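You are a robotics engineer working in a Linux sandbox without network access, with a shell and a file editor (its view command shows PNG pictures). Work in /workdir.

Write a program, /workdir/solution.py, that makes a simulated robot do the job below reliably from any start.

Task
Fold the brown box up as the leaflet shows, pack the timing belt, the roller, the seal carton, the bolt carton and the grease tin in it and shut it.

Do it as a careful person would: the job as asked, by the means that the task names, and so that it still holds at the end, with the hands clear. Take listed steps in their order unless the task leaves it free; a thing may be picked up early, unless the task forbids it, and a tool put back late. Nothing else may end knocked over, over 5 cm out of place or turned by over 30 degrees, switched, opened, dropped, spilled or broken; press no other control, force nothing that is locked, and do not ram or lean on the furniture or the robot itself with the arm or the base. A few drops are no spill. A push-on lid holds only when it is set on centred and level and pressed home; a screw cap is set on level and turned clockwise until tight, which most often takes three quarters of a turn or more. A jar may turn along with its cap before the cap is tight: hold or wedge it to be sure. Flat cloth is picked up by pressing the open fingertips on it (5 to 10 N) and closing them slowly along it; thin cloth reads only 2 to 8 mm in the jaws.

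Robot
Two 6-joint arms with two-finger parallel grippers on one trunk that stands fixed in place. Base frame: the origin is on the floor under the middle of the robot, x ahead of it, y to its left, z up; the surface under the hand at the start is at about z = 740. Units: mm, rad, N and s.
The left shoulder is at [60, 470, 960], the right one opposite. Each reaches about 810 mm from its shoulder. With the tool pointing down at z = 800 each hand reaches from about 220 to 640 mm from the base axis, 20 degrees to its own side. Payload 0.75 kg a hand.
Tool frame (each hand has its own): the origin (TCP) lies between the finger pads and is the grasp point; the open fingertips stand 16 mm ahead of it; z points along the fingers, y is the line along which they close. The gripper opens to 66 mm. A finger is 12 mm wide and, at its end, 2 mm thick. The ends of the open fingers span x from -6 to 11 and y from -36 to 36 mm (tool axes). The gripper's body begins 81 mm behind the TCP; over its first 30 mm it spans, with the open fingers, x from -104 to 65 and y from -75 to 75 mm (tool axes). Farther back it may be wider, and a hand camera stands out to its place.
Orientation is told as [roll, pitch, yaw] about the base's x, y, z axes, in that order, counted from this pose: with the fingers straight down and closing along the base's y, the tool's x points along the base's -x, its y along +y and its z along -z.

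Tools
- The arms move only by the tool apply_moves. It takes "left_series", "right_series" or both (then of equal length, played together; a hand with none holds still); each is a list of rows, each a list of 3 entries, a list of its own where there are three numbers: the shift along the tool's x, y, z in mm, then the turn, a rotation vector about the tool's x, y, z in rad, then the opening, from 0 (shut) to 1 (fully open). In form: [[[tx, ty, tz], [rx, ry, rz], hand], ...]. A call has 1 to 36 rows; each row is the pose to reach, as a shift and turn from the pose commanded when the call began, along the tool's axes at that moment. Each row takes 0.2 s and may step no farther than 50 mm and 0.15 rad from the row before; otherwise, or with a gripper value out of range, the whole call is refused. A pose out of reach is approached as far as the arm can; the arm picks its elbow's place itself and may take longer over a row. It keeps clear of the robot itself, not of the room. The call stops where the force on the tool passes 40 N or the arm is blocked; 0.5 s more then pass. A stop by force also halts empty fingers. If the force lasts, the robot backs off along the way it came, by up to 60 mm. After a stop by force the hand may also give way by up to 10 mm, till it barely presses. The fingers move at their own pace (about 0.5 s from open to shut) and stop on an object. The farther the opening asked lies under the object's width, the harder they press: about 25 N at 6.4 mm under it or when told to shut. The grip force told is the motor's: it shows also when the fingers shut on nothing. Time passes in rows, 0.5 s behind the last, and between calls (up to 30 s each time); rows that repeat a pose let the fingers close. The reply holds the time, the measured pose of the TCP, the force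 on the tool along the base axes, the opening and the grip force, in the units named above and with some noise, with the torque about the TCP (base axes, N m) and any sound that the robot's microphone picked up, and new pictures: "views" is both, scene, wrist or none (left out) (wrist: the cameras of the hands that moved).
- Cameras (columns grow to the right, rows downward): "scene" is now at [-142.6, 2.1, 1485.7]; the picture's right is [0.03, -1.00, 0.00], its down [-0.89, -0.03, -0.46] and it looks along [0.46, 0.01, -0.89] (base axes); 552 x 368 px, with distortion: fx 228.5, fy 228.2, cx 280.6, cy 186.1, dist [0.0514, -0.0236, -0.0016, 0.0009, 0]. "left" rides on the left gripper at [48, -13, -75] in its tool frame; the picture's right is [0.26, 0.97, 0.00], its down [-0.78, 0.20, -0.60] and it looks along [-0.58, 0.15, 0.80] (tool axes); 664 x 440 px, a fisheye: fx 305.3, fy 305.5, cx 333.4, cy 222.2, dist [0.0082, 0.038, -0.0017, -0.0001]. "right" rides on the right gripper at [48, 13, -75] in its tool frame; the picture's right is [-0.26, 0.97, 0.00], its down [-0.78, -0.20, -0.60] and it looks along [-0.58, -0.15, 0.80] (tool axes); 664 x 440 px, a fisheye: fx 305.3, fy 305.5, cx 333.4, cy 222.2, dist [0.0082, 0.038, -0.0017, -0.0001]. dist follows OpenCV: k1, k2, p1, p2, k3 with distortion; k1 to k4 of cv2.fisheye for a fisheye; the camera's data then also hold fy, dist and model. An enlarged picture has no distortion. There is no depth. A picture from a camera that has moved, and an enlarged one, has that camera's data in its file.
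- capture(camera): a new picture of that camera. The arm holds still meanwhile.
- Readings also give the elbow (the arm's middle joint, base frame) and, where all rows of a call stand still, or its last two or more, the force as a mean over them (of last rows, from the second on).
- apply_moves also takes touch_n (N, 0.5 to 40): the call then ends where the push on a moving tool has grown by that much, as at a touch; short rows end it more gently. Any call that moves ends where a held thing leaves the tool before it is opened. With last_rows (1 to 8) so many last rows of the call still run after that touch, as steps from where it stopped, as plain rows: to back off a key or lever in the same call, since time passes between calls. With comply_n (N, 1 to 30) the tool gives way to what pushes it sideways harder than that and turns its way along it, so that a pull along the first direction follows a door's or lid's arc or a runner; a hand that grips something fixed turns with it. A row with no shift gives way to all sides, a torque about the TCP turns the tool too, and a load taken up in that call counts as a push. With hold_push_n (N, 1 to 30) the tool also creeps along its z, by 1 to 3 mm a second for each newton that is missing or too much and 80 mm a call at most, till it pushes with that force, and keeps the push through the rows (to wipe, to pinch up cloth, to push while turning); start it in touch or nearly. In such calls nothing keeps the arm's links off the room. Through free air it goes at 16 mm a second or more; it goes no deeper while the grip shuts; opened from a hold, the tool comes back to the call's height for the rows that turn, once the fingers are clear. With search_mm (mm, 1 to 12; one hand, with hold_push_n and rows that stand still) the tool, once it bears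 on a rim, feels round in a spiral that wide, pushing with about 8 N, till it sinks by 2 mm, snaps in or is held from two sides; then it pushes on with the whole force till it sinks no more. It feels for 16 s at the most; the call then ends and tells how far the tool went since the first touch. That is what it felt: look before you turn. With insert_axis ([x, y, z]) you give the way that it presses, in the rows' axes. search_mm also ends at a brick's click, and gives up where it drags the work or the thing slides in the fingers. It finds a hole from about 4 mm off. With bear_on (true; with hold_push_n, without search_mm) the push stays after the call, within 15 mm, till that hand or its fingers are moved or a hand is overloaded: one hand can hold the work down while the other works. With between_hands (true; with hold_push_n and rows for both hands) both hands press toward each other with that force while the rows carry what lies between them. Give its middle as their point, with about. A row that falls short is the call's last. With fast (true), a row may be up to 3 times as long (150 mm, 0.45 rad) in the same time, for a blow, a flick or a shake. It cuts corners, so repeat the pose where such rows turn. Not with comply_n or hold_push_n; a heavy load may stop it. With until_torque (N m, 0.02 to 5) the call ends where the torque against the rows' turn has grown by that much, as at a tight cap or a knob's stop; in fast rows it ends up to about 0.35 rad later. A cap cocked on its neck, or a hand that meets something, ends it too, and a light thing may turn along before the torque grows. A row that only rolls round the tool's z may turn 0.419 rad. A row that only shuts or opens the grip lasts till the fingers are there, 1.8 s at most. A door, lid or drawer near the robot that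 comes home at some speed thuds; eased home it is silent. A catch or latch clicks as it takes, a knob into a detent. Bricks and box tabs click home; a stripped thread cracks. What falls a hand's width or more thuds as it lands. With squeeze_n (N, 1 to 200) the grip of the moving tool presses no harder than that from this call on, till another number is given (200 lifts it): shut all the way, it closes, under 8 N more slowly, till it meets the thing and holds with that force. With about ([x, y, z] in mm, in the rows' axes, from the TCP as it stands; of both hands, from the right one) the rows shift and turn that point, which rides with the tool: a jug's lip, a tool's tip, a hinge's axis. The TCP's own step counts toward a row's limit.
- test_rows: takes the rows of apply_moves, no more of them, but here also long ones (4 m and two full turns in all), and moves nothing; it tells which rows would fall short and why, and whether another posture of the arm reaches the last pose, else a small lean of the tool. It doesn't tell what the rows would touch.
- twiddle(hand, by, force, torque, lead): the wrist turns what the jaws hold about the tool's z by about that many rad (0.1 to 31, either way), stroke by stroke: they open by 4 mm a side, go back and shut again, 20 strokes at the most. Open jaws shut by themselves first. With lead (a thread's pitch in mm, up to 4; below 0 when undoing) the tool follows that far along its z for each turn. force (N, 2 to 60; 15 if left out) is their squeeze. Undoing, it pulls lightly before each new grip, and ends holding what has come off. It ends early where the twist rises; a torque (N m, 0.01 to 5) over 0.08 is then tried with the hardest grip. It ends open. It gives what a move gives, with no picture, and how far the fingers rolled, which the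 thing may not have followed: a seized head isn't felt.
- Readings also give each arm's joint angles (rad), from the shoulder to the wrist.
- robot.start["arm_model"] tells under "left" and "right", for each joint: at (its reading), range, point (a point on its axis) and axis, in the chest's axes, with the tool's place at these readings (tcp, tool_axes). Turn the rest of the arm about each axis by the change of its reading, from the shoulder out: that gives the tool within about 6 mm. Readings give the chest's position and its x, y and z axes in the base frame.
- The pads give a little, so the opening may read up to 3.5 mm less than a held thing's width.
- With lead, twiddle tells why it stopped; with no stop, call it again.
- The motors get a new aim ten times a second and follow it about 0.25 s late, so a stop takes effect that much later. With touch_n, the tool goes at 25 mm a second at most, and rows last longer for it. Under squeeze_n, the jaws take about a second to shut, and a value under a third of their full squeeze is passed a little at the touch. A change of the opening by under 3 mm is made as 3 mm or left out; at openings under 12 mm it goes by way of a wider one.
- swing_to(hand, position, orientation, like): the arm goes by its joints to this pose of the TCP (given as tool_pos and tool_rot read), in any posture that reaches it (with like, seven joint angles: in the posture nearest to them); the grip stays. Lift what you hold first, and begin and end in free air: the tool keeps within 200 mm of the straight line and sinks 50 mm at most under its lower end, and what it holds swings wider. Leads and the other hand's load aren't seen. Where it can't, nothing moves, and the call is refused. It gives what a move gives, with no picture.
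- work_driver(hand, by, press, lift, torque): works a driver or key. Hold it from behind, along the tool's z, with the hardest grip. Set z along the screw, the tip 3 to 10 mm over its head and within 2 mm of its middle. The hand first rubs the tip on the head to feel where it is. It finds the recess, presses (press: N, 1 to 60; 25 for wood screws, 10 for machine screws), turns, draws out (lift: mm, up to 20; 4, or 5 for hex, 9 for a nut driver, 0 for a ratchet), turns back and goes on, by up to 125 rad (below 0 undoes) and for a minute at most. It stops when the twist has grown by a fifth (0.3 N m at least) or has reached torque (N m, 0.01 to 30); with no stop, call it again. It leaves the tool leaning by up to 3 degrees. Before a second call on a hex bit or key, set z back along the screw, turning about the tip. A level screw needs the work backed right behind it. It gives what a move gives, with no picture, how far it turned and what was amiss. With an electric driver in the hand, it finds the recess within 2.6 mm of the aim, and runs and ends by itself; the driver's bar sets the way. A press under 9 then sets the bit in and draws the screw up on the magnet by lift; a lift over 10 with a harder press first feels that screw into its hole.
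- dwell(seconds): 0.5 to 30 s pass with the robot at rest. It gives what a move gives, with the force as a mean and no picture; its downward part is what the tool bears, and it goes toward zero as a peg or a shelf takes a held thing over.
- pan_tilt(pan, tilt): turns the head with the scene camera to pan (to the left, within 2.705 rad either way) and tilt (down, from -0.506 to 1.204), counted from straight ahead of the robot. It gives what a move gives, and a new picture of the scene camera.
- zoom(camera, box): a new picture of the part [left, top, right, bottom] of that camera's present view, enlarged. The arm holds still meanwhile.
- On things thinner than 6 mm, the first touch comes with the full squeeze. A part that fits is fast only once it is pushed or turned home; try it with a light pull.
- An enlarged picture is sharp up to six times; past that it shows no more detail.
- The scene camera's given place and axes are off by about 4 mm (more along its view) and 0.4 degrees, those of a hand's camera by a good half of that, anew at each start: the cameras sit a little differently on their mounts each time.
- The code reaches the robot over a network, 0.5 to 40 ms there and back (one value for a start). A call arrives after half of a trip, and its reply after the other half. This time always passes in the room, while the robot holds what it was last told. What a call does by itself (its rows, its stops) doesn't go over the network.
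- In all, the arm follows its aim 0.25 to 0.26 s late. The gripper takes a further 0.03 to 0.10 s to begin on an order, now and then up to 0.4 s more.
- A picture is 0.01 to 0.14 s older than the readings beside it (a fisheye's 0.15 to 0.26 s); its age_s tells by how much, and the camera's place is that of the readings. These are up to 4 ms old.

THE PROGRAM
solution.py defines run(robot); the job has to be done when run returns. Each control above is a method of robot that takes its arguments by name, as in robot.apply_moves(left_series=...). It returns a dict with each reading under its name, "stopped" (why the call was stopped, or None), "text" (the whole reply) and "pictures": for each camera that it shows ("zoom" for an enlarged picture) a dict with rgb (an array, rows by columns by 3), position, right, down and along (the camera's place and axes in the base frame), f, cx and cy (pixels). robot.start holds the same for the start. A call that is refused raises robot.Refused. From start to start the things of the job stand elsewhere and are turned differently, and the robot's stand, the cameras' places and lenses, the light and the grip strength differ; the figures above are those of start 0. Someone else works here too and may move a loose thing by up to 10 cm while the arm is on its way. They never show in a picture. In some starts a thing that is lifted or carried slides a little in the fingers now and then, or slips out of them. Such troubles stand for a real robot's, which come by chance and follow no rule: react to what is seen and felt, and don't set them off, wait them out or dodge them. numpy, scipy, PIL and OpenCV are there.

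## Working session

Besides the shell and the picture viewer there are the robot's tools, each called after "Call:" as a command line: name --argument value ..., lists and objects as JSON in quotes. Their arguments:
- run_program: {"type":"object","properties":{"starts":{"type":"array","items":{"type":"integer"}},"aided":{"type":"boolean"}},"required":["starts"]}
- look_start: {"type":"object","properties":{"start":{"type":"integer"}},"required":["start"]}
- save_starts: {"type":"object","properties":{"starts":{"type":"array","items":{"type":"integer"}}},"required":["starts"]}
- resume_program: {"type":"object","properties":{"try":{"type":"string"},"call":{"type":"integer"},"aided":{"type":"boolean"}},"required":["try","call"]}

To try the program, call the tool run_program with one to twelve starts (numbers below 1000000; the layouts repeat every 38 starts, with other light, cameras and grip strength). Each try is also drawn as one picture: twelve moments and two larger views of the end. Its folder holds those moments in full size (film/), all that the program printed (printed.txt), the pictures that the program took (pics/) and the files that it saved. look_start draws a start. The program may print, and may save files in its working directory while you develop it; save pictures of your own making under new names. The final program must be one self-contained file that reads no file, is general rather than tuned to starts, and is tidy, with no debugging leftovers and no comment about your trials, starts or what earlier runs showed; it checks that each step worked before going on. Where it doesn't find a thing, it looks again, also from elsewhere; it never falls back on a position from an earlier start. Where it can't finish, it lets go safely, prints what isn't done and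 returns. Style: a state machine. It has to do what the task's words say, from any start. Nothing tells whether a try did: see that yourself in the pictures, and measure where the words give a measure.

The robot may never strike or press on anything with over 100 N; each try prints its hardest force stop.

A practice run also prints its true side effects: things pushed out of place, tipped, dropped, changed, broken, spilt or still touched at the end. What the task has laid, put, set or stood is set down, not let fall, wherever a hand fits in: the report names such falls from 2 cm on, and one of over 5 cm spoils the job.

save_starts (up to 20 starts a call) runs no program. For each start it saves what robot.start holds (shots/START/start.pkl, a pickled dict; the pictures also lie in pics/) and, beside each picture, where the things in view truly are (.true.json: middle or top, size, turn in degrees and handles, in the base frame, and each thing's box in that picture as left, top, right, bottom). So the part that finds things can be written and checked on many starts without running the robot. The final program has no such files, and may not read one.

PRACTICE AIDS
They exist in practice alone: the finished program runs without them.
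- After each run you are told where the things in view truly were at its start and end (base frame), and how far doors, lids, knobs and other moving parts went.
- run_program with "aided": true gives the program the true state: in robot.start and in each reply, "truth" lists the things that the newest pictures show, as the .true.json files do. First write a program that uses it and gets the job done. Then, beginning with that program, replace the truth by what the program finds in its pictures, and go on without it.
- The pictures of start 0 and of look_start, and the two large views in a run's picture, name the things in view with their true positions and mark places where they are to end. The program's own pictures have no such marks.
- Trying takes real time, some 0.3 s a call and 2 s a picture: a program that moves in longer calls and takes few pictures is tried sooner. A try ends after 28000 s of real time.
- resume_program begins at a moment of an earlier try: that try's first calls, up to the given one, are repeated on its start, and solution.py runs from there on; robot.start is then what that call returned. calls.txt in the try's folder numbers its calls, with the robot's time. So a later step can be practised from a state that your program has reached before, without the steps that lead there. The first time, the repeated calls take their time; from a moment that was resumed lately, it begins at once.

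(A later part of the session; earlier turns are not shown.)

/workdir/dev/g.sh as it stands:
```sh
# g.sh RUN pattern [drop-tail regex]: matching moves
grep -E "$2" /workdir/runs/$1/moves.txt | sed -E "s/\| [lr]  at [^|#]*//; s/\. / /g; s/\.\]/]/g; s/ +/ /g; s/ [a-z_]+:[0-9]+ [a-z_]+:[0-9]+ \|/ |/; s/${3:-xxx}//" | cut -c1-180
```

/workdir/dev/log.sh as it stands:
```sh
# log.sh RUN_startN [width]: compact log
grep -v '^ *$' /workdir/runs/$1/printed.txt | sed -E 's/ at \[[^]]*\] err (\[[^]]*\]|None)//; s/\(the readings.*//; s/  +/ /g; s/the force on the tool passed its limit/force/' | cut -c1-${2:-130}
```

```bash
cd /workdir; mvv(){ awk -v a=$2 -v b=$3 '$1>=a && $1<=b' runs/$1/moves.txt | grep -v -E "${4:-travel|wait}" | sed -E 's/\. / /g; s/\.\]/]/g; s/ +/ /g; s/ g [0-9]+//g; s/ [a-z_]+:[0-9]+ [a-z_]+:[0-9]+ \|/ |/' | cut -c1-230; }; mvv 100_start5 171 178; mvv 100_start5 713 720; sh dev/log.sh 100_start5 | grep -A12 "raise the far side @call 137"; sh dev/log.sh 100_start5 | grep -A8 "far wing @call 702"; mvv 100_start0 868 879; mvv 100_start5 662 666
```

```text
172 approach:1114 | l at [360 -8 7] err [-0.6 -1.3 0.1] push [ 0 0 -20] F [-5 6 26] w 65.7/66 | r* at [ 487 -114 13] err [-2.3 -1.4 0.1] push [0 0 0] F [1 1 1] w 65.9/66 # fs=5
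173 pinch:1232 | l at [360 -8 7] err [-0.4 -1.2 0 ] push [ 0 0 -20] F [-1 3 22] w 65.7/66 | r* at [ 487 -114 4] err [-3 -2.4 1.8] push [ 0 0 -10] F [-6 -5 19] w 64.8/66 # fs=5
174 pinch:1232 | l at [360 -8 7] err [-0.5 -1.3 0 ] push [ 0 0 -20] F [-4 5 24] w 65.7/66 | r* at [ 488 -114 5] err [-3.2 -2.2 0.5] push [ 0 0 -10] F [ 1 1 11] w 65.9/66 # fs=5
175 pinch:1237 | l at [360 -8 7] err [-0.4 -1.3 0 ] push [ 0 0 -20] F [-3 5 25] w 65.7/66 | r* at [ 484 -114 3] err [-0.4 -1.9 1.2] push [ 0 0 -10] F [3 3 8] w 58.1/59 # fs=5
176 pinch:1239 | l at [360 -8 7] err [-0.6 -1.4 0.1] push [ 0 0 -20] F [-5 7 26] w 65.7/66 | r* at [ 482 -114 3] err [ 1.2 -1.9 1.3] push [-12 -0 -20] F [16 2 14] w 57.8/49 # fs=6
177 pinch:1247 | r* at [ 473 -114 22] err [ 2.9 -7.4 -2.7] push [-12 -0 -20] F [-2 -2 2] w 45.0/45 # fs=18
178 | r* at [ 430 -136 90] err [3.7 2.1 2.9] push [0 0 0] F [ 2 4 -2] w 57.2/57 # fs=18
714 approach:1114 | l* at [477 207 13] err [-0.4 -2.9 1.7] push [0 0 0] F [ 1 -2 2] w 57.8/58 | r at [361 102 7] err [-0.6 0.8 0.6] push [ 0 0 -18] F [-4 -7 24] w 20.1/20 # fs=90 fbe=89 ns=90 nbe=86
715 pinch:1232 | l* at [477 207 4] err [-2.9 -1.4 0.8] push [ 0 0 -10] F [-2 2 14] w 57.2/58 | r at [361 102 7] err [-0.5 0.9 0.6] push [ 0 0 -18] F [-4 -6 23] w 20.1/20 # fs=90 fbe=89 ns=90 nbe=86
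716 pinch:1232 | l* at [477 207 5] err [-2.5 -1.1 0.8] push [ 0 0 -10] F [2 1 9] w 58.1/58 | r at [361 102 7] err [-0.5 0.9 0.6] push [ 0 0 -18] F [-4 -6 25] w 20.1/20 # fs=90 fbe=89 ns=90 nbe=86
717 pinch:1237 | l* at [474 207 3] err [-0.7 -1.6 1.3] push [ 0 0 -10] F [ 3 -1 4] w 51.1/51 | r at [361 102 7] err [-0.5 0.9 0.6] push [ 0 0 -18] F [-4 -8 26] w 20.1/20 # fs=90 fbe=89 ns=90 nbe=86
718 pinch:1239 | l* at [472 207 3] err [ 1.1 -2 0.8] push [-10 0 -20] F [15 -2 13] w 49.2/41 | r at [361 102 7] err [-0.6 1 0.7] push [ 0 0 -18] F [-4 -7 25] w 20.1/20 # fs=90 fbe=89 ns=90 nbe=86
719 pinch:1247 | l* at [464 207 19] err [ 1.3 2.5 -2.9] push [-10 0 -20] F [-2 1 2] w 38.8/37 # fs=90 fbe=89 fwg=12 ns=90 nbe=86
720 | l* at [425 215 90] err [ 3.2 -1.4 1.4] push [0 0 0] F [ 3 -2 -3] w 50.7/51 # fs=90 fbe=89 fwg=12 ns=90 nbe=86
== raise the far side @call 137 t=226
 look7[138] s q=1.00
 drag[148] [360. -60. 0.]
 look8[151] s q=1.00
 look9[158] r q=0.99 fs=0/0 ffe=0/0 fbe=1/0
 look10[170] r q=1.00 fs=5/5 ffe=0/0 fbe=1/0
 NOTE[177] stopped in row 11 (left hand): force at 40 N pinch:1247 raise_flap:1307 side:1849
Failed to raise the far side: a move was stopped: stopped in row 11 (left hand): force at 40 N 
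== raise the far side @call 182 t=320
 look11[183] s q=0.99 fs=9/18
 look12[190] r q=0.99 fs=18/18 ffe=0/-0 fbe=1/0
 look13[202] r q=0.99 fs=27/30 ffe=0/-0 fbe=2/0
 look14[221] r q=1.00 fs=92/91 ffe=-36/-38 fbe=-32/-38
== raise the far wing @call 702 t=1302
 look58[704] s q=0.99
 look59[712] l q=0.99 fwg=1/0
 NOTE[719] stopped in row 10 (right hand): force at 40 N pinch:1247 raise_flap:1307 wing:1915
Failed to raise the far wing: a move was stopped: stopped in row 10 (right hand): force at 40 N 
== raise the far wing @call 724 t=1353
 look60[725] s q=0.99 fwg=3/12
 look61[733] l q=0.99 fwg=12/12
 look62[745] l q=0.99 fwg=31/26
868 descend:528 | l* at [378 88 68] err [-1 2.4 0.7] push [0 0 0] F [ 0 -0 2] w 0.0/0 | r at [380 -95 96] err [-1.6 1.6 -1.3] push [ 0 0 -1] F [ 0 -1 2] w 47.6/48 # fw=89 wt=91 iw=88 bw=90 l=72 flap=47 ffe=90 fbe=90 nbe=90
869 descend:528 | l* at [378 86 52] err [-1.5 2.2 0.3] push [0 0 0] F [-1 3 1] w 0.0/0 | r at [380 -95 96] err [-1.7 1.5 -1.5] push [ 0 0 -1] F [ 0 -1 2] w 47.6/48 # fw=89 wt=91 iw=88 bw=90 l=72 flap=47 ffe=90 fbe=90 nbe=90
870 | l* at [379 77 38] err [-2.6 1.1 -0.2] push [ 0 -2 0] F [-3 5 2] w 0.0/0 | r at [380 -95 96] err [-1.8 1.4 -1.8] push [ 0 0 -1] F [1 0 2] w 47.6/48 # fw=89 wt=91 iw=88 bw=90 l=72 flap=47 ffe=90 fbe=90 nbe=90
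871 | l at [379 77 38] err [-2.2 1.1 -0.1] push [ 0 -2 0] F [-2 5 1] w 0.0/0 | r* at [380 -91 92] err [-2.7 2.6 -1.6] push [-0 2 -1] F [3 2 0] w 48.1/48 # fw=89 wt=91 iw=88 bw=90 l=72 flap=60 ffe=90 fbe=90 nbe=90
872 | l at [379 77 38] err [-1.8 0.9 -0.4] push [ 0 -2 0] F [-2 5 1] w 0.0/0 | r* at [380 -85 88] err [-2.7 1.2 -1.7] push [-0 2 -1] F [ 3 -0 -0] w 48.1/48 # fw=89 wt=91 iw=88 bw=90 l=73 flap=75 ffe=90 fbe=90 nbe=90
873 | l at [379 77 38] err [-0.5 2 -0.2] push [ 0 -2 0] F [-3 5 1] w 0.0/0 | r* at [380 -75 85] err [-1 -1.1 -2.4] push [-0 2 -1] F [-4 -6 2] w 48.4/48 # fw=89 wt=91 iw=88 bw=89 l=74 flap=94 ffe=90 fbe=90 nbe=90
874 | l at [379 77 38] err [-0.3 2.1 -0.3] push [ 0 -2 0] F [-1 5 1] w 0.0/0 | r* at [380 -75 76] err [-0.8 -0.7 -1.5] push [-0 2 -1] F [-0 -3 2] w 48.4/48 # fw=89 wt=91 iw=88 bw=89 l=77 flap=96 ffe=90 fbe=90 nbe=90
875 | l at [379 77 38] err [ 2.4 4 -0.7] push [ 0 -2 0] F [-1 6 0] w 0.0/0 | r* at [379 -74 69] err [ 0.9 -0.6 4.1] push [-0 2 -1] F [ -7 -11 9] w 49.0/48 # fw=89 wt=91 iw=88 bw=86 l=81 flap=90 ffe=90 fbe=89 nbe=89
876 | l at [379 77 38] err [ 2.5 4 -0.7] push [ 0 -2 0] F [-1 6 0] w 0.0/0 | r* at [378 -80 63] err [ 2.5 5.3 12.5] push [ 0 0 -1] F [-5 -6 16] w 47.3/48 # fw=89 wt=91 iw=88 bw=86 l=81 flap=89 ffe=90 fbe=89 nbe=89
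877 | l at [379 77 38] err [ 2.6 4.1 -0.8] push [ 0 -2 0] F [-1 6 -0] w 0.0/0 | r* at [377 -85 52] err [ 4.1 11 25.7] push [ 0 0 -2] F [ -9 -10 27] w 46.7/48 # fw=89 wt=91 iw=88 bw=86 l=81 flap=89 ffe=90 fbe=89 nbe=89
878 | r* at [376 -88 38] err [ 5.7 14.4 40.5] push [ 0 0 -4] F [0 0 1] w 47.6/48 # fw=89 wt=94 iw=85 bw=86 l=81 flap=88 ffe=90 fbe=89 nbe=89
879 | r* at [381 -75 98] err [-0.6 0.6 -0.2] push [0 0 0] F [-0 1 -2] w 59.7/60 # fw=89 wt=94 iw=85 bw=86 l=81 flap=88 ffe=90 fbe=89 nbe=89
662 | l at [357 -14 7] err [-1.1 -2.1 0.3] push [ 0 0 -19] F [-2 1 22] w 8.2/8 | r* at [ 403 -148 13] err [ 1.3 -3.8 -1.7] push [-0 -8 0] F [ 3 10 -5] w 8.4/0 # fw=90 wt=70 iw=110 fs=90 ffe=90 fbe=89 ns=90 nbe=86
664 | l at [357 -14 7] err [-1.2 -2.3 0.2] push [ 0 0 -19] F [-2 2 21] w 8.2/8 | r* at [ 403 -151 22] err [ 0.7 -1.9 -0.4] push [0 0 0] F [ 1 1 -3] w 16.3/16 # fw=90 wt=76 iw=102 fs=90 ffe=90 fbe=89 ns=90 nbe=86
665 | r* at [ 403 -151 7] err [ 0.2 -0.8 14.3] push [ 0 0 -15] F [-2 -1 4] w 8.4/0 # fw=90 wt=80 iw=101 fs=90 ffe=90 fbe=89 ns=90 nbe=86
666 | r* at [ 403 -153 90] err [ 1.7 -0.3 -0.9] push [0 0 0] F [-0 -1 -1] w 20.3/20 # fw=90 wt=80 iw=99 fs=90 ffe=90 fbe=89 ns=90 nbe=86
```

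```bash
cd /workdir; wc -l src/*; grep -n "def " src/p5_skills.py src/p6_job.py src/p2_arms.py
```

```text
  283 src/p1_model.py
  316 src/p2_arms.py
  356 src/p3_vision.py
  135 src/p4_bench.py
  622 src/p5_skills.py
  278 src/p6_job.py
 1990 total
src/p5_skills.py:6:    def __init__(self, body, bench):
src/p5_skills.py:10:    def easiest(self, arm, options, ways, liking=lambda option: 0):
src/p5_skills.py:19:    def approach(self, arm, way, finger=0, height=70):
src/p5_skills.py:26:    def lift_off(self, arm, height=80, opening=None):
src/p5_skills.py:32:    def park(self, *arms):
src/p5_skills.py:38:    def withdraw(self, arm):
src/p5_skills.py:50:    def hold(self, arm, y, closing, lean, opening, force):
src/p5_skills.py:59:    def peer(self, arm, y, *loose, height=90):
src/p5_skills.py:63:        def ways(option):
src/p5_skills.py:67:        def near(option):
src/p5_skills.py:78:    def drag(self, goal):
src/p5_skills.py:83:            def ways(option):
src/p5_skills.py:118:    def finger_for(self, arm, ways):
src/p5_skills.py:122:    def pinch(self, arm, flap, angle, vigour, inset=10, farthest=45):
src/p5_skills.py:127:        def edge(bend):
src/p5_skills.py:131:        def way(inner, tilt, width, under=0):
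src/p5_skills.py:135:        def middle(way, inner):
src/p5_skills.py:164:    def sweep(self, arm, flap, start, top):
src/p5_skills.py:170:        def directions(angle):
src/p5_skills.py:174:        def way(inner, angle):
src/p5_skills.py:207:    def raise_flap(self, arm, flap, least, viewpoint, carried=()):
src/p5_skills.py:223:    def turn_ear(self, arm, side, row, start, top):
src/p5_skills.py:228:        def directions(angle):
src/p5_skills.py:232:        def way(angle, lean):
src/p5_skills.py:237:        def between_fingers(lean):
src/p5_skills.py:260:    def roll_front(self, arm, x):
src/p5_skills.py:265:        def way(angles, lean, opening, depth, force, forward):
src/p5_skills.py:284:    def shove_front(self, arm, x):
src/p5_skills.py:292:    def squeeze_front(self, arm, x):
src/p5_skills.py:296:        def way(y, z, opening, pull=0, press=0, rows=None):
src/p5_skills.py:313:    def press_front(self, arm):
src/p5_skills.py:317:        def ways(closing):
src/p5_skills.py:327:    def steady(self, arm):
src/p5_skills.py:331:        def ways(option):
src/p5_skills.py:342:    def lift_lid(self, arm):
src/p5_skills.py:346:        def way(bend, opening=0):
src/p5_skills.py:357:    def peg(self, back, lid, along, lean, force=0):
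src/p5_skills.py:365:    def swing_lid(self, arm, stages):
src/p5_skills.py:377:    def tuck_flap(self, arm, backstop):
src/p5_skills.py:381:        def on_flap(lid, flap, radius=28):
src/p5_skills.py:384:        def way(lid, front, forward=0, down=1):
src/p5_skills.py:431:def lid_point(back, lid, along, inside):
src/p5_skills.py:443:def intrudes(item, box, areas, margin=0):
src/p5_skills.py:452:    def grasp(item, grip, opening=OPEN):
src/p5_skills.py:457:    def rate(self, arm, item, grip, spare, things, margin):
src/p5_skills.py:465:    def plan(self, item, goals):
src/p5_skills.py:480:    def slot(self, item):
src/p5_skills.py:487:        def placed(shift):
src/p5_skills.py:490:        def room(shift):
src/p5_skills.py:498:    def either_way(goal):
src/p5_skills.py:502:    def free_spot(self, item, boxes):
src/p5_skills.py:513:    def parking(self, item, boxes):
src/p5_skills.py:525:    def pick(self, arm, item, grip):
src/p5_skills.py:546:    def set_down(self, arm, goal, grip, height):
src/p5_skills.py:559:    def carry(self, item, arm, grip, goal):
src/p5_skills.py:572:    def tug(self, item, boxes):
src/p5_skills.py:586:        def ways(option):
src/p5_skills.py:598:    def locate(self, name):
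src/p5_skills.py:614:    def put_aside(self, item, boxes):
src/p6_job.py:10:    def __init__(self, robot):
src/p6_job.py:30:    def run(self):
src/p6_job.py:36:    def attempt(self, state):
src/p6_job.py:46:    def recover(self):
src/p6_job.py:61:    def survey(self):
src/p6_job.py:65:    def calibrate(self):
src/p6_job.py:92:    def bring(self, goal, low, high, areas=()):
src/p6_job.py:111:    def prepare(self, near=0, far=142, turn=0):
src/p6_job.py:119:    def release(self, holder):
src/p6_job.py:126:    def side_flap(end):
src/p6_job.py:129:    def side(self, end):
src/p6_job.py:140:    def ear(self, end, row):
src/p6_job.py:155:    def inner_wall(self):
src/p6_job.py:167:    def front_stands(self):
src/p6_job.py:175:    def front(self):
src/p6_job.py:199:    def wing(self, end):
src/p6_job.py:206:    def flap(self):
src/p6_job.py:215:    def pack(self, name):
src/p6_job.py:233:    def opening(self):
src/p6_job.py:238:    def raise_lid(self):
src/p6_job.py:263:    def shut(self):
src/p6_job.py:277:def run(robot):
src/p2_arms.py:26:def fingertip(opening, finger=0):
src/p2_arms.py:34:    def __init__(self, body, name):
src/p2_arms.py:45:    def forward(self, q):
src/p2_arms.py:54:    def inverse(self, place, axes):
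src/p2_arms.py:65:    def solve(self, way, finger=0):
src/p2_arms.py:69:    def jacobian(self, q):
src/p2_arms.py:78:    def spheres(self, q=None, opening=None):
src/p2_arms.py:90:    def other(self):
src/p2_arms.py:94:    def width(self):
src/p2_arms.py:98:    def squeeze(self):
src/p2_arms.py:102:    def force(self):
src/p2_arms.py:106:    def axes(self):
src/p2_arms.py:109:    def reading(self):
src/p2_arms.py:114:    def joints(self):
src/p2_arms.py:121:    def tip(self, finger=0):
src/p2_arms.py:125:    def set_offsets(self, offsets):
src/p2_arms.py:131:    def line(self, ways, finger=0, step=25, turn=0.1):
src/p2_arms.py:154:    def clearance(self, q, opening, solids):
src/p2_arms.py:158:    def ease(self, ways, solids, finger=0, room=20):
src/p2_arms.py:169:    def between(self, a, b, fine=1):
src/p2_arms.py:173:    def route(self, goal, opening, solids, margin):
src/p2_arms.py:178:        def free(a, b):
src/p2_arms.py:206:    def move(self, *ways, finger=0, step=25, turn=0.1, **options):
src/p2_arms.py:210:    def shift(self, by, opening=None, push=ZERO, rows=None, **options):
src/p2_arms.py:215:    def travel(self, way, solids, finger=0, margin=15):
src/p2_arms.py:227:    def wait(self, seconds, **options):
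src/p2_arms.py:230:    def settle(self, tip, finger=0):
src/p2_arms.py:241:    def descend(self, way, levels, finger=0):
src/p2_arms.py:252:    def bear(self, way, force, finger=0):
src/p2_arms.py:264:    def __init__(self, robot):
src/p2_arms.py:268:    def play(self, plans, **options):
src/p2_arms.py:288:    def fill(arm, rows):
src/p2_arms.py:300:    def halted(self, moving):
```

```bash
cd /workdir; cat src/p2_arms.py
```

```text
# ------------------------------------------------------------------------------------------- the arms

UPPER_ARM, ELBOW_BEND, FOREARM, WRIST = np.hypot(59.55, 300), np.arctan2(59.55, 300), 300.0, 200.0
JOINT_LOW = np.array([-3.03, -1.79, 0.25, -3.0, 0.03, -3.0])
JOINT_HIGH = np.array([3.03, 1.2, 3.08, 3.0, 2.15, 3.0])
COMPLIANCE = np.array([15, 3.3, 3.8, 11, 4.5, 80]) * 1e-3     # rad per N m
LAG_UP = np.array([2, 6, 6, 2, 1, 3]) * 1e-3                  # how far a joint stays behind its aim, rising
LAG_DOWN = np.array([-2, -19, -6, -2, -6, -2]) * 1e-3         # and falling
FINGERS_DOWN = np.diag([-1.0, 1.0, -1.0])
OPEN = 66.0
PLATFORM_EDGE, PLATFORM_TOP = 185.0, 813.0
OWN_BODY = [block((-400, -700, 600), (PLATFORM_EDGE, 700, PLATFORM_TOP)),
            block((0, 410, 800), (120, 530, 1000)), block((0, -530, 800), (120, -410, 1000))]

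HAND_SPHERES = np.array([(-2, y, -83, 21) for y in (-57, -29, 0, 29, 57)]
                        + [(x, 0, -113, 28) for x in (-10, -40, -68, -92)]
                        + [(50, 0, -80, 24), (0, 0, -150, 38), (0, 0, -195, 42)], float)
FINGER_SPHERES = np.array([(-14, 14, -48, 15), (10, 14, -48, 15), (0, 9, -24, 14), (2, 6, -5, 9), (3, 2, 10, 6)], float)

# A pose on a straight way: a fingertip's place, the tool's axes, the opening, the force to exert, the rows to take.
Way = namedtuple('Way', 'tip axes opening push rows', defaults=(ZERO, None))
# One row: the true joint angles wanted, the lag and push allowed for, the opening, the joint angles to ask for.
Row = namedtuple('Row', 'joints lag push opening order')


def fingertip(opening, finger=0):
    """The tip of the finger on the tool's +y or -y side (1, -1), or the point between both (0)."""
    return np.array([3.4, finger * opening / 2, 16.0])


class Arm:
    """One soft arm, steered by its true pose: the joints' zero errors, friction and give are allowed for."""

    def __init__(self, body, name):
        self.body, self.name = body, name
        self.sign = 1.0 if name == 'right' else -1.0
        self.shoulder = np.array([60.0, -self.sign * 470, 960.0])
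        self.offsets = np.zeros(6)
        self.load = np.zeros((0, 4))
        self.sent = self.reading()
        self.row = Row(self.joints(), (LAG_UP + LAG_DOWN) / 2, ZERO, self.width, None)

    # ---- kinematics

    def forward(self, q):
        """The tool's place and axes, the elbow and the wrist."""
        swing = yaw(self.sign * q[0])
        elbow = self.shoulder + swing @ pitch(q[1] + ELBOW_BEND)[:, 2] * UPPER_ARM
        forearm = swing @ pitch(q[1] + q[2])
        wrist = elbow + forearm[:, 2] * FOREARM
        axes = forearm @ yaw(self.sign * q[3]) @ pitch(q[4]) @ yaw(self.sign * q[5])
        return wrist + axes[:, 2] * WRIST, axes, elbow, wrist

    def inverse(self, place, axes):
        wrist = place - axes[:, 2] * WRIST - self.shoulder
        cosine = np.clip((wrist @ wrist - UPPER_ARM ** 2 - FOREARM ** 2) / (2 * UPPER_ARM * FOREARM), -1, 1)
        bend, swing = np.arccos(cosine), np.arctan2(wrist[1], wrist[0])
        lift = (np.arctan2(np.hypot(*wrist[:2]), wrist[2])
                - np.arctan2(FOREARM * np.sin(bend), UPPER_ARM + FOREARM * cosine))
        m = (yaw(swing) @ pitch(lift + bend)).T @ axes
        return np.array([self.sign * swing, lift - ELBOW_BEND, bend + ELBOW_BEND,
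                         self.sign * np.arctan2(m[1, 2], m[0, 2]), np.arccos(np.clip(m[2, 2], -1, 1)),
                         self.sign * np.arctan2(m[2, 1], -m[2, 0])])

    def solve(self, way, finger=0):
        q = self.inverse(way.tip - way.axes @ fingertip(way.opening, finger), way.axes)
        return q if np.all((q > JOINT_LOW) & (q < JOINT_HIGH)) else None

    def jacobian(self, q):
        place, axes, elbow, wrist = self.forward(q)
        swing = yaw(self.sign * q[0])
        forearm = swing @ pitch(q[1] + q[2])
        joint_axes = np.array([self.sign * UP, swing[:, 1], swing[:, 1], self.sign * forearm[:, 2],
                               (forearm @ yaw(self.sign * q[3]))[:, 1], self.sign * axes[:, 2]])
        levers = place - np.array([self.shoulder, self.shoulder, elbow, wrist, wrist, wrist])
        return np.c_[np.cross(joint_axes, levers) / 1000, joint_axes].T

    def spheres(self, q=None, opening=None):
        """Spheres (x, y, z, radius) that cover the hand, what it carries and the arm."""
        place, axes, elbow, wrist = self.forward(self.row.joints if q is None else q)
        finger = FINGER_SPHERES + (0, (self.row.opening if opening is None else opening) / 2, 0, 0)
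        hand = np.vstack([finger, finger * (1, -1, 1, 1), HAND_SPHERES, self.load])
        hand[:, :3] = hand[:, :3] @ axes.T + place
        links = np.vstack([np.linspace(wrist, elbow, 7)[1:], np.linspace(elbow, self.shoulder, 7)[1:4]])
        return np.vstack([hand, np.c_[links, np.full(len(links), 38)]])

    # ---- readings

    @property
    def other(self):
        return self.body.left if self is self.body.right else self.body.right

    @property
    def width(self):
        return min(OPEN, self.body.last[f'{self.name}_grip_width'])

    @property
    def squeeze(self):
        return self.body.last[f'{self.name}_grasp_force']

    @property
    def force(self):
        return np.array(self.body.last.get(f'{self.name}_mean force', self.body.last[f'{self.name}_ft_force']))

    @property
    def axes(self):
        return self.forward(self.row.joints)[1]

    def reading(self):
        about_x, about_y, about_z = self.body.last[f'{self.name}_tool_rot']
        return (np.array(self.body.last[f'{self.name}_tool_pos'], float),
                yaw(about_z) @ pitch(about_y) @ roll(about_x) @ FINGERS_DOWN)

    def joints(self):
        q = np.delete(self.body.last[f'{self.name}_joint angles'], 2)
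        (place, axes), (rough_place, rough_axes) = self.reading(), self.forward(q)[:2]
        j = self.jacobian(q)
        error = np.r_[(place - rough_place) / 1000, rotation_vector(axes @ rough_axes.T)]
        return q + np.linalg.solve(j.T @ j + 1e-4 * np.eye(6), j.T @ error) + self.offsets

    def tip(self, finger=0):
        place, axes = self.forward(self.joints())[:2]
        return place + axes @ fingertip(self.width, finger)

    def set_offsets(self, offsets):
        self.row = self.row._replace(joints=self.row.joints + offsets - self.offsets)
        self.offsets = offsets

    # ---- planning

    def line(self, ways, finger=0, step=25, turn=0.1):
        """Rows that take a fingertip straight from pose to pose."""
        q, lag, push, opening, _ = self.row
        place, axes = self.forward(q)[:2]
        tip, rows = place + axes @ fingertip(opening, finger), []
        for way in ways:
            spin = rotation_vector(axes.T @ way.axes)
            count = way.rows or int(np.ceil(max(
                1, np.linalg.norm(way.tip - tip) / step, np.linalg.norm(spin) / turn,
                np.linalg.norm(way.push - push) / 6, abs(finger * (way.opening - opening)) / 6)))
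            for u in np.arange(1, count + 1) / count:
                now = Way(tip + u * (way.tip - tip), axes @ rotation(u * spin),
                          opening + u * (way.opening - opening), push + u * (way.push - push))
                goal = self.solve(now, finger)
                if goal is None or np.abs(goal - q).max() > 1.5:
                    raise Trouble(f'a pose is out of the {self.name} hand\'s reach')
                lag, q = np.clip(lag + 4 * (goal - q), LAG_DOWN, LAG_UP), goal
                lever = now.axes @ fingertip(now.opening, finger) / 1000
                torque = self.jacobian(q).T @ np.r_[now.push, np.cross(lever, now.push)]
                rows.append(Row(q, lag, now.push, now.opening, q - self.offsets + lag + COMPLIANCE * torque))
            tip, axes, opening, push = way[:4]
        return rows

    def clearance(self, q, opening, solids):
        spheres = self.spheres(q, opening)
        return min(solids.distance(spheres), sphere_gap(spheres, self.other.spheres()))

    def ease(self, ways, solids, finger=0, room=20):
        """How far a run of poses keeps from the joints' limits and from obstacles: 1 is ample, 0 is not at all."""
        limits, free, before = 1.0, 1.0, None
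        for way in ways:
            q = self.solve(way, finger)
            if q is None or (before is not None and np.abs(q - before).max() > 2):
                return -9.0
            limits = min(limits, min(*(q - JOINT_LOW), *(JOINT_HIGH - q), q[2] - JOINT_LOW[2] - 0.15) / 0.3)
            free, before = min(free, self.clearance(q, way.opening, solids) / room), q
        return 0.9 * min(limits, free) + 0.1 * max(limits, free)

    def between(self, a, b, fine=1):
        stride = np.linalg.norm(self.forward(a)[0] - self.forward(b)[0])
        return np.linspace(a, b, 1 + int(np.ceil(fine * max(1, np.abs(b - a).sum() / 0.2, stride / 35))))[1:]

    def route(self, goal, opening, solids, margin):
        """Joint angles to pass on a free way to `goal`, found by growing a tree from each end."""
        start, random = self.row.joints, np.random.default_rng(0)
        ends = [(q, self.clearance(q, opening, solids)) for q in (start, goal)]

        def free(a, b):
            return all(self.clearance(q, opening, solids)
                       > min(margin, *(room - 2 + 20 * np.abs(q - end)[:3].sum() for end, room in ends))
                       for q in random.permutation(self.between(a, b, 2)))

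        if free(start, goal):
            return [goal]
        trees = [[start]], [[goal]]
        for n in range(500):
            spread = min(1.0, 0.15 + n / 120)
            q = start + np.clip(random.uniform(-0.3, 1.3), 0, 1) * (goal - start)
            q = q + spread * random.normal((-0.1, -0.3, 0, 0, 0, 0), (0.25, 0.2, 0.25, 0.3, 0.3, 0.4))
            q = np.clip(q, JOINT_LOW + 0.12, JOINT_HIGH - 0.05)
            if self.clearance(q, opening, solids) < margin / 2:
                continue
            joined = []
            for tree in trees:
                nearest = min(tree, key=lambda path: np.abs(path[-1] - q) @ (3, 3, 3, 1, 1, 0.5))
                branch = next((path for path in (tree[0], nearest) if free(path[-1], q)), None)
                if branch:
                    tree.append(branch + [q])
                    joined.append(tree[-1])
            if len(joined) == 2:
                return joined[0][1:] + joined[1][-2::-1]
        raise Trouble(f'no free way for the {self.name} hand')

    # ---- moving

    def move(self, *ways, finger=0, step=25, turn=0.1, **options):
        if not self.body.play({self: self.line(ways, finger, step, turn)}, **options):
            self.body.play({self: self.line(ways[-1:], finger, step, turn)}, **options)

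    def shift(self, by, opening=None, push=ZERO, rows=None, **options):
        """Move from where the hand truly is, keeping its orientation."""
        opening = self.row.opening if opening is None else opening
        self.move(Way(self.tip() + by, self.axes, opening, push, rows), **options)

    def travel(self, way, solids, finger=0, margin=15):
        """Go to a pose through free air."""
        goal = self.solve(way, finger)
        if goal is None:
            raise Trouble(f'a pose is out of the {self.name} hand\'s reach')
        q, rows = self.row.joints, []
        for corner in self.route(goal, max(way.opening, self.width), solids, margin):
            lag = np.clip(self.row.lag + 4 * (corner - q), LAG_DOWN, LAG_UP)
            rows += [Row(p, lag, ZERO, way.opening, p - self.offsets + lag) for p in [*self.between(q, corner), corner]]
            q = corner
        self.body.play({self: rows})

    def wait(self, seconds, **options):
        self.body.play({self: [self.row._replace(order=None)] * max(1, round(seconds / 0.2))}, **options)

    def settle(self, tip, finger=0):
        """Trim the push until the fingertip, in free air, is at `tip`; returns the push that this takes."""
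        for _ in range(4):
            error = tip - self.tip(finger)
            if np.linalg.norm(error) < 1:
                break
            j = self.jacobian(self.row.joints)[:3]
            push = self.row.push + np.linalg.solve(1000 * (j * COMPLIANCE) @ j.T + 0.5 * np.eye(3), error)
            self.move(Way(tip, self.axes, self.row.opening, push, 1), finger=finger)
        return self.row.push

    def descend(self, way, levels, finger=0):
        """Go down toward a pose by stages, taking up the arm's error on the way; returns the pose to ask for."""
        bias = np.zeros(3)
        for stage, level in enumerate(levels):
            self.move(way._replace(tip=way.tip + level * UP + bias), finger=finger, step=10)
            error = way.tip + level * UP - self.tip(finger)
            if stage and error[2] < -9:
                raise Trouble(f'the {self.name} hand came down on something')
            bias += 0.8 * error
        return way._replace(tip=way.tip + bias)

    def bear(self, way, force, finger=0):
        """Come down on something and push until the motors report this force; returns the push that this takes."""
        push = way.push - 0.6 * force * UP
        self.move(way._replace(push=push), way._replace(push=push, rows=3), finger=finger, step=5)
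        push = push - np.clip(force - self.force[2], 0, 0.6 * force) * UP
        self.move(way._replace(push=push), finger=finger)
        return push


class Body:
    """Both arms and the link to the robot."""

    def __init__(self, robot):
        self.robot, self.last, self.clicks = robot, robot.start, 0
        self.left, self.right = self.arms = Arm(self, 'left'), Arm(self, 'right')

    def play(self, plans, **options):
        """Run rows on one arm or both. False: card slid out of the fingers. Any other stop raises Trouble."""
        series = {arm: self.fill(arm, rows) for arm, rows in plans.items()}
        length = max(map(len, series.values()))
        for first in range(0, length, 36):
            part = {arm: (steps + steps[-1:] * length)[first:min(first + 36, length)] for arm, steps in series.items()}
            for arm, steps in part.items():
                start, axes = arm.sent
                options[f'{arm.name}_series'] = [
                    [(axes.T @ (place - start)).tolist(), rotation_vector(axes.T @ turned).tolist(),
                     float(np.clip(row.opening / OPEN, 0, 1))] for (place, turned), row in steps]
            self.last = self.robot.apply_moves(**options)
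            for arm, steps in part.items():
                arm.sent, arm.row = steps[-1]
            self.clicks += sum(line.count('click') for line in self.last['text'].split('\n') if 'heard' in line)
            if self.last['stopped'] or 'out of reach' in self.last['text']:
                return self.halted(series)
        return True

    @staticmethod
    def fill(arm, rows):
        """The tool poses to ask for, with more of them wherever a row would be too long."""
        (place, axes), steps = arm.sent, []
        for row in rows:
            goal, goal_axes = (place, axes) if row.order is None else arm.forward(row.order)[:2]
            spin = rotation_vector(axes.T @ goal_axes)
            count = 1 + int(max(np.linalg.norm(goal - place) / 48, np.linalg.norm(spin) / 0.145))
            steps += [((place + u * (goal - place), axes @ rotation(u * spin)), row)
                      for u in np.arange(1, count + 1) / count]
            place, axes = goal, goal_axes
        return steps

    def halted(self, moving):
        """After a stop the robot counts from where the hands are, so a hand that was pressing is told again."""
        stopped, slipped = self.last['stopped'], 'held thing' in self.last['text']
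        pressing = {arm: [arm.row._replace(order=arm.inverse(*arm.sent))] * 2 for arm in self.arms if arm not in moving}
        for arm in self.arms if stopped else moving:
            arm.sent = arm.reading()
            if arm in moving or not slipped:
                arm.row = arm.row._replace(joints=arm.joints(), push=ZERO)
        if not slipped:
            raise Trouble(f'a move was stopped: {stopped or "out of reach"}')
        if pressing and not self.play(pressing):
            self.play(pressing)
        if any(len(arm.load) for arm in moving):
            raise Trouble('a part slipped out of the fingers')
        return False
```

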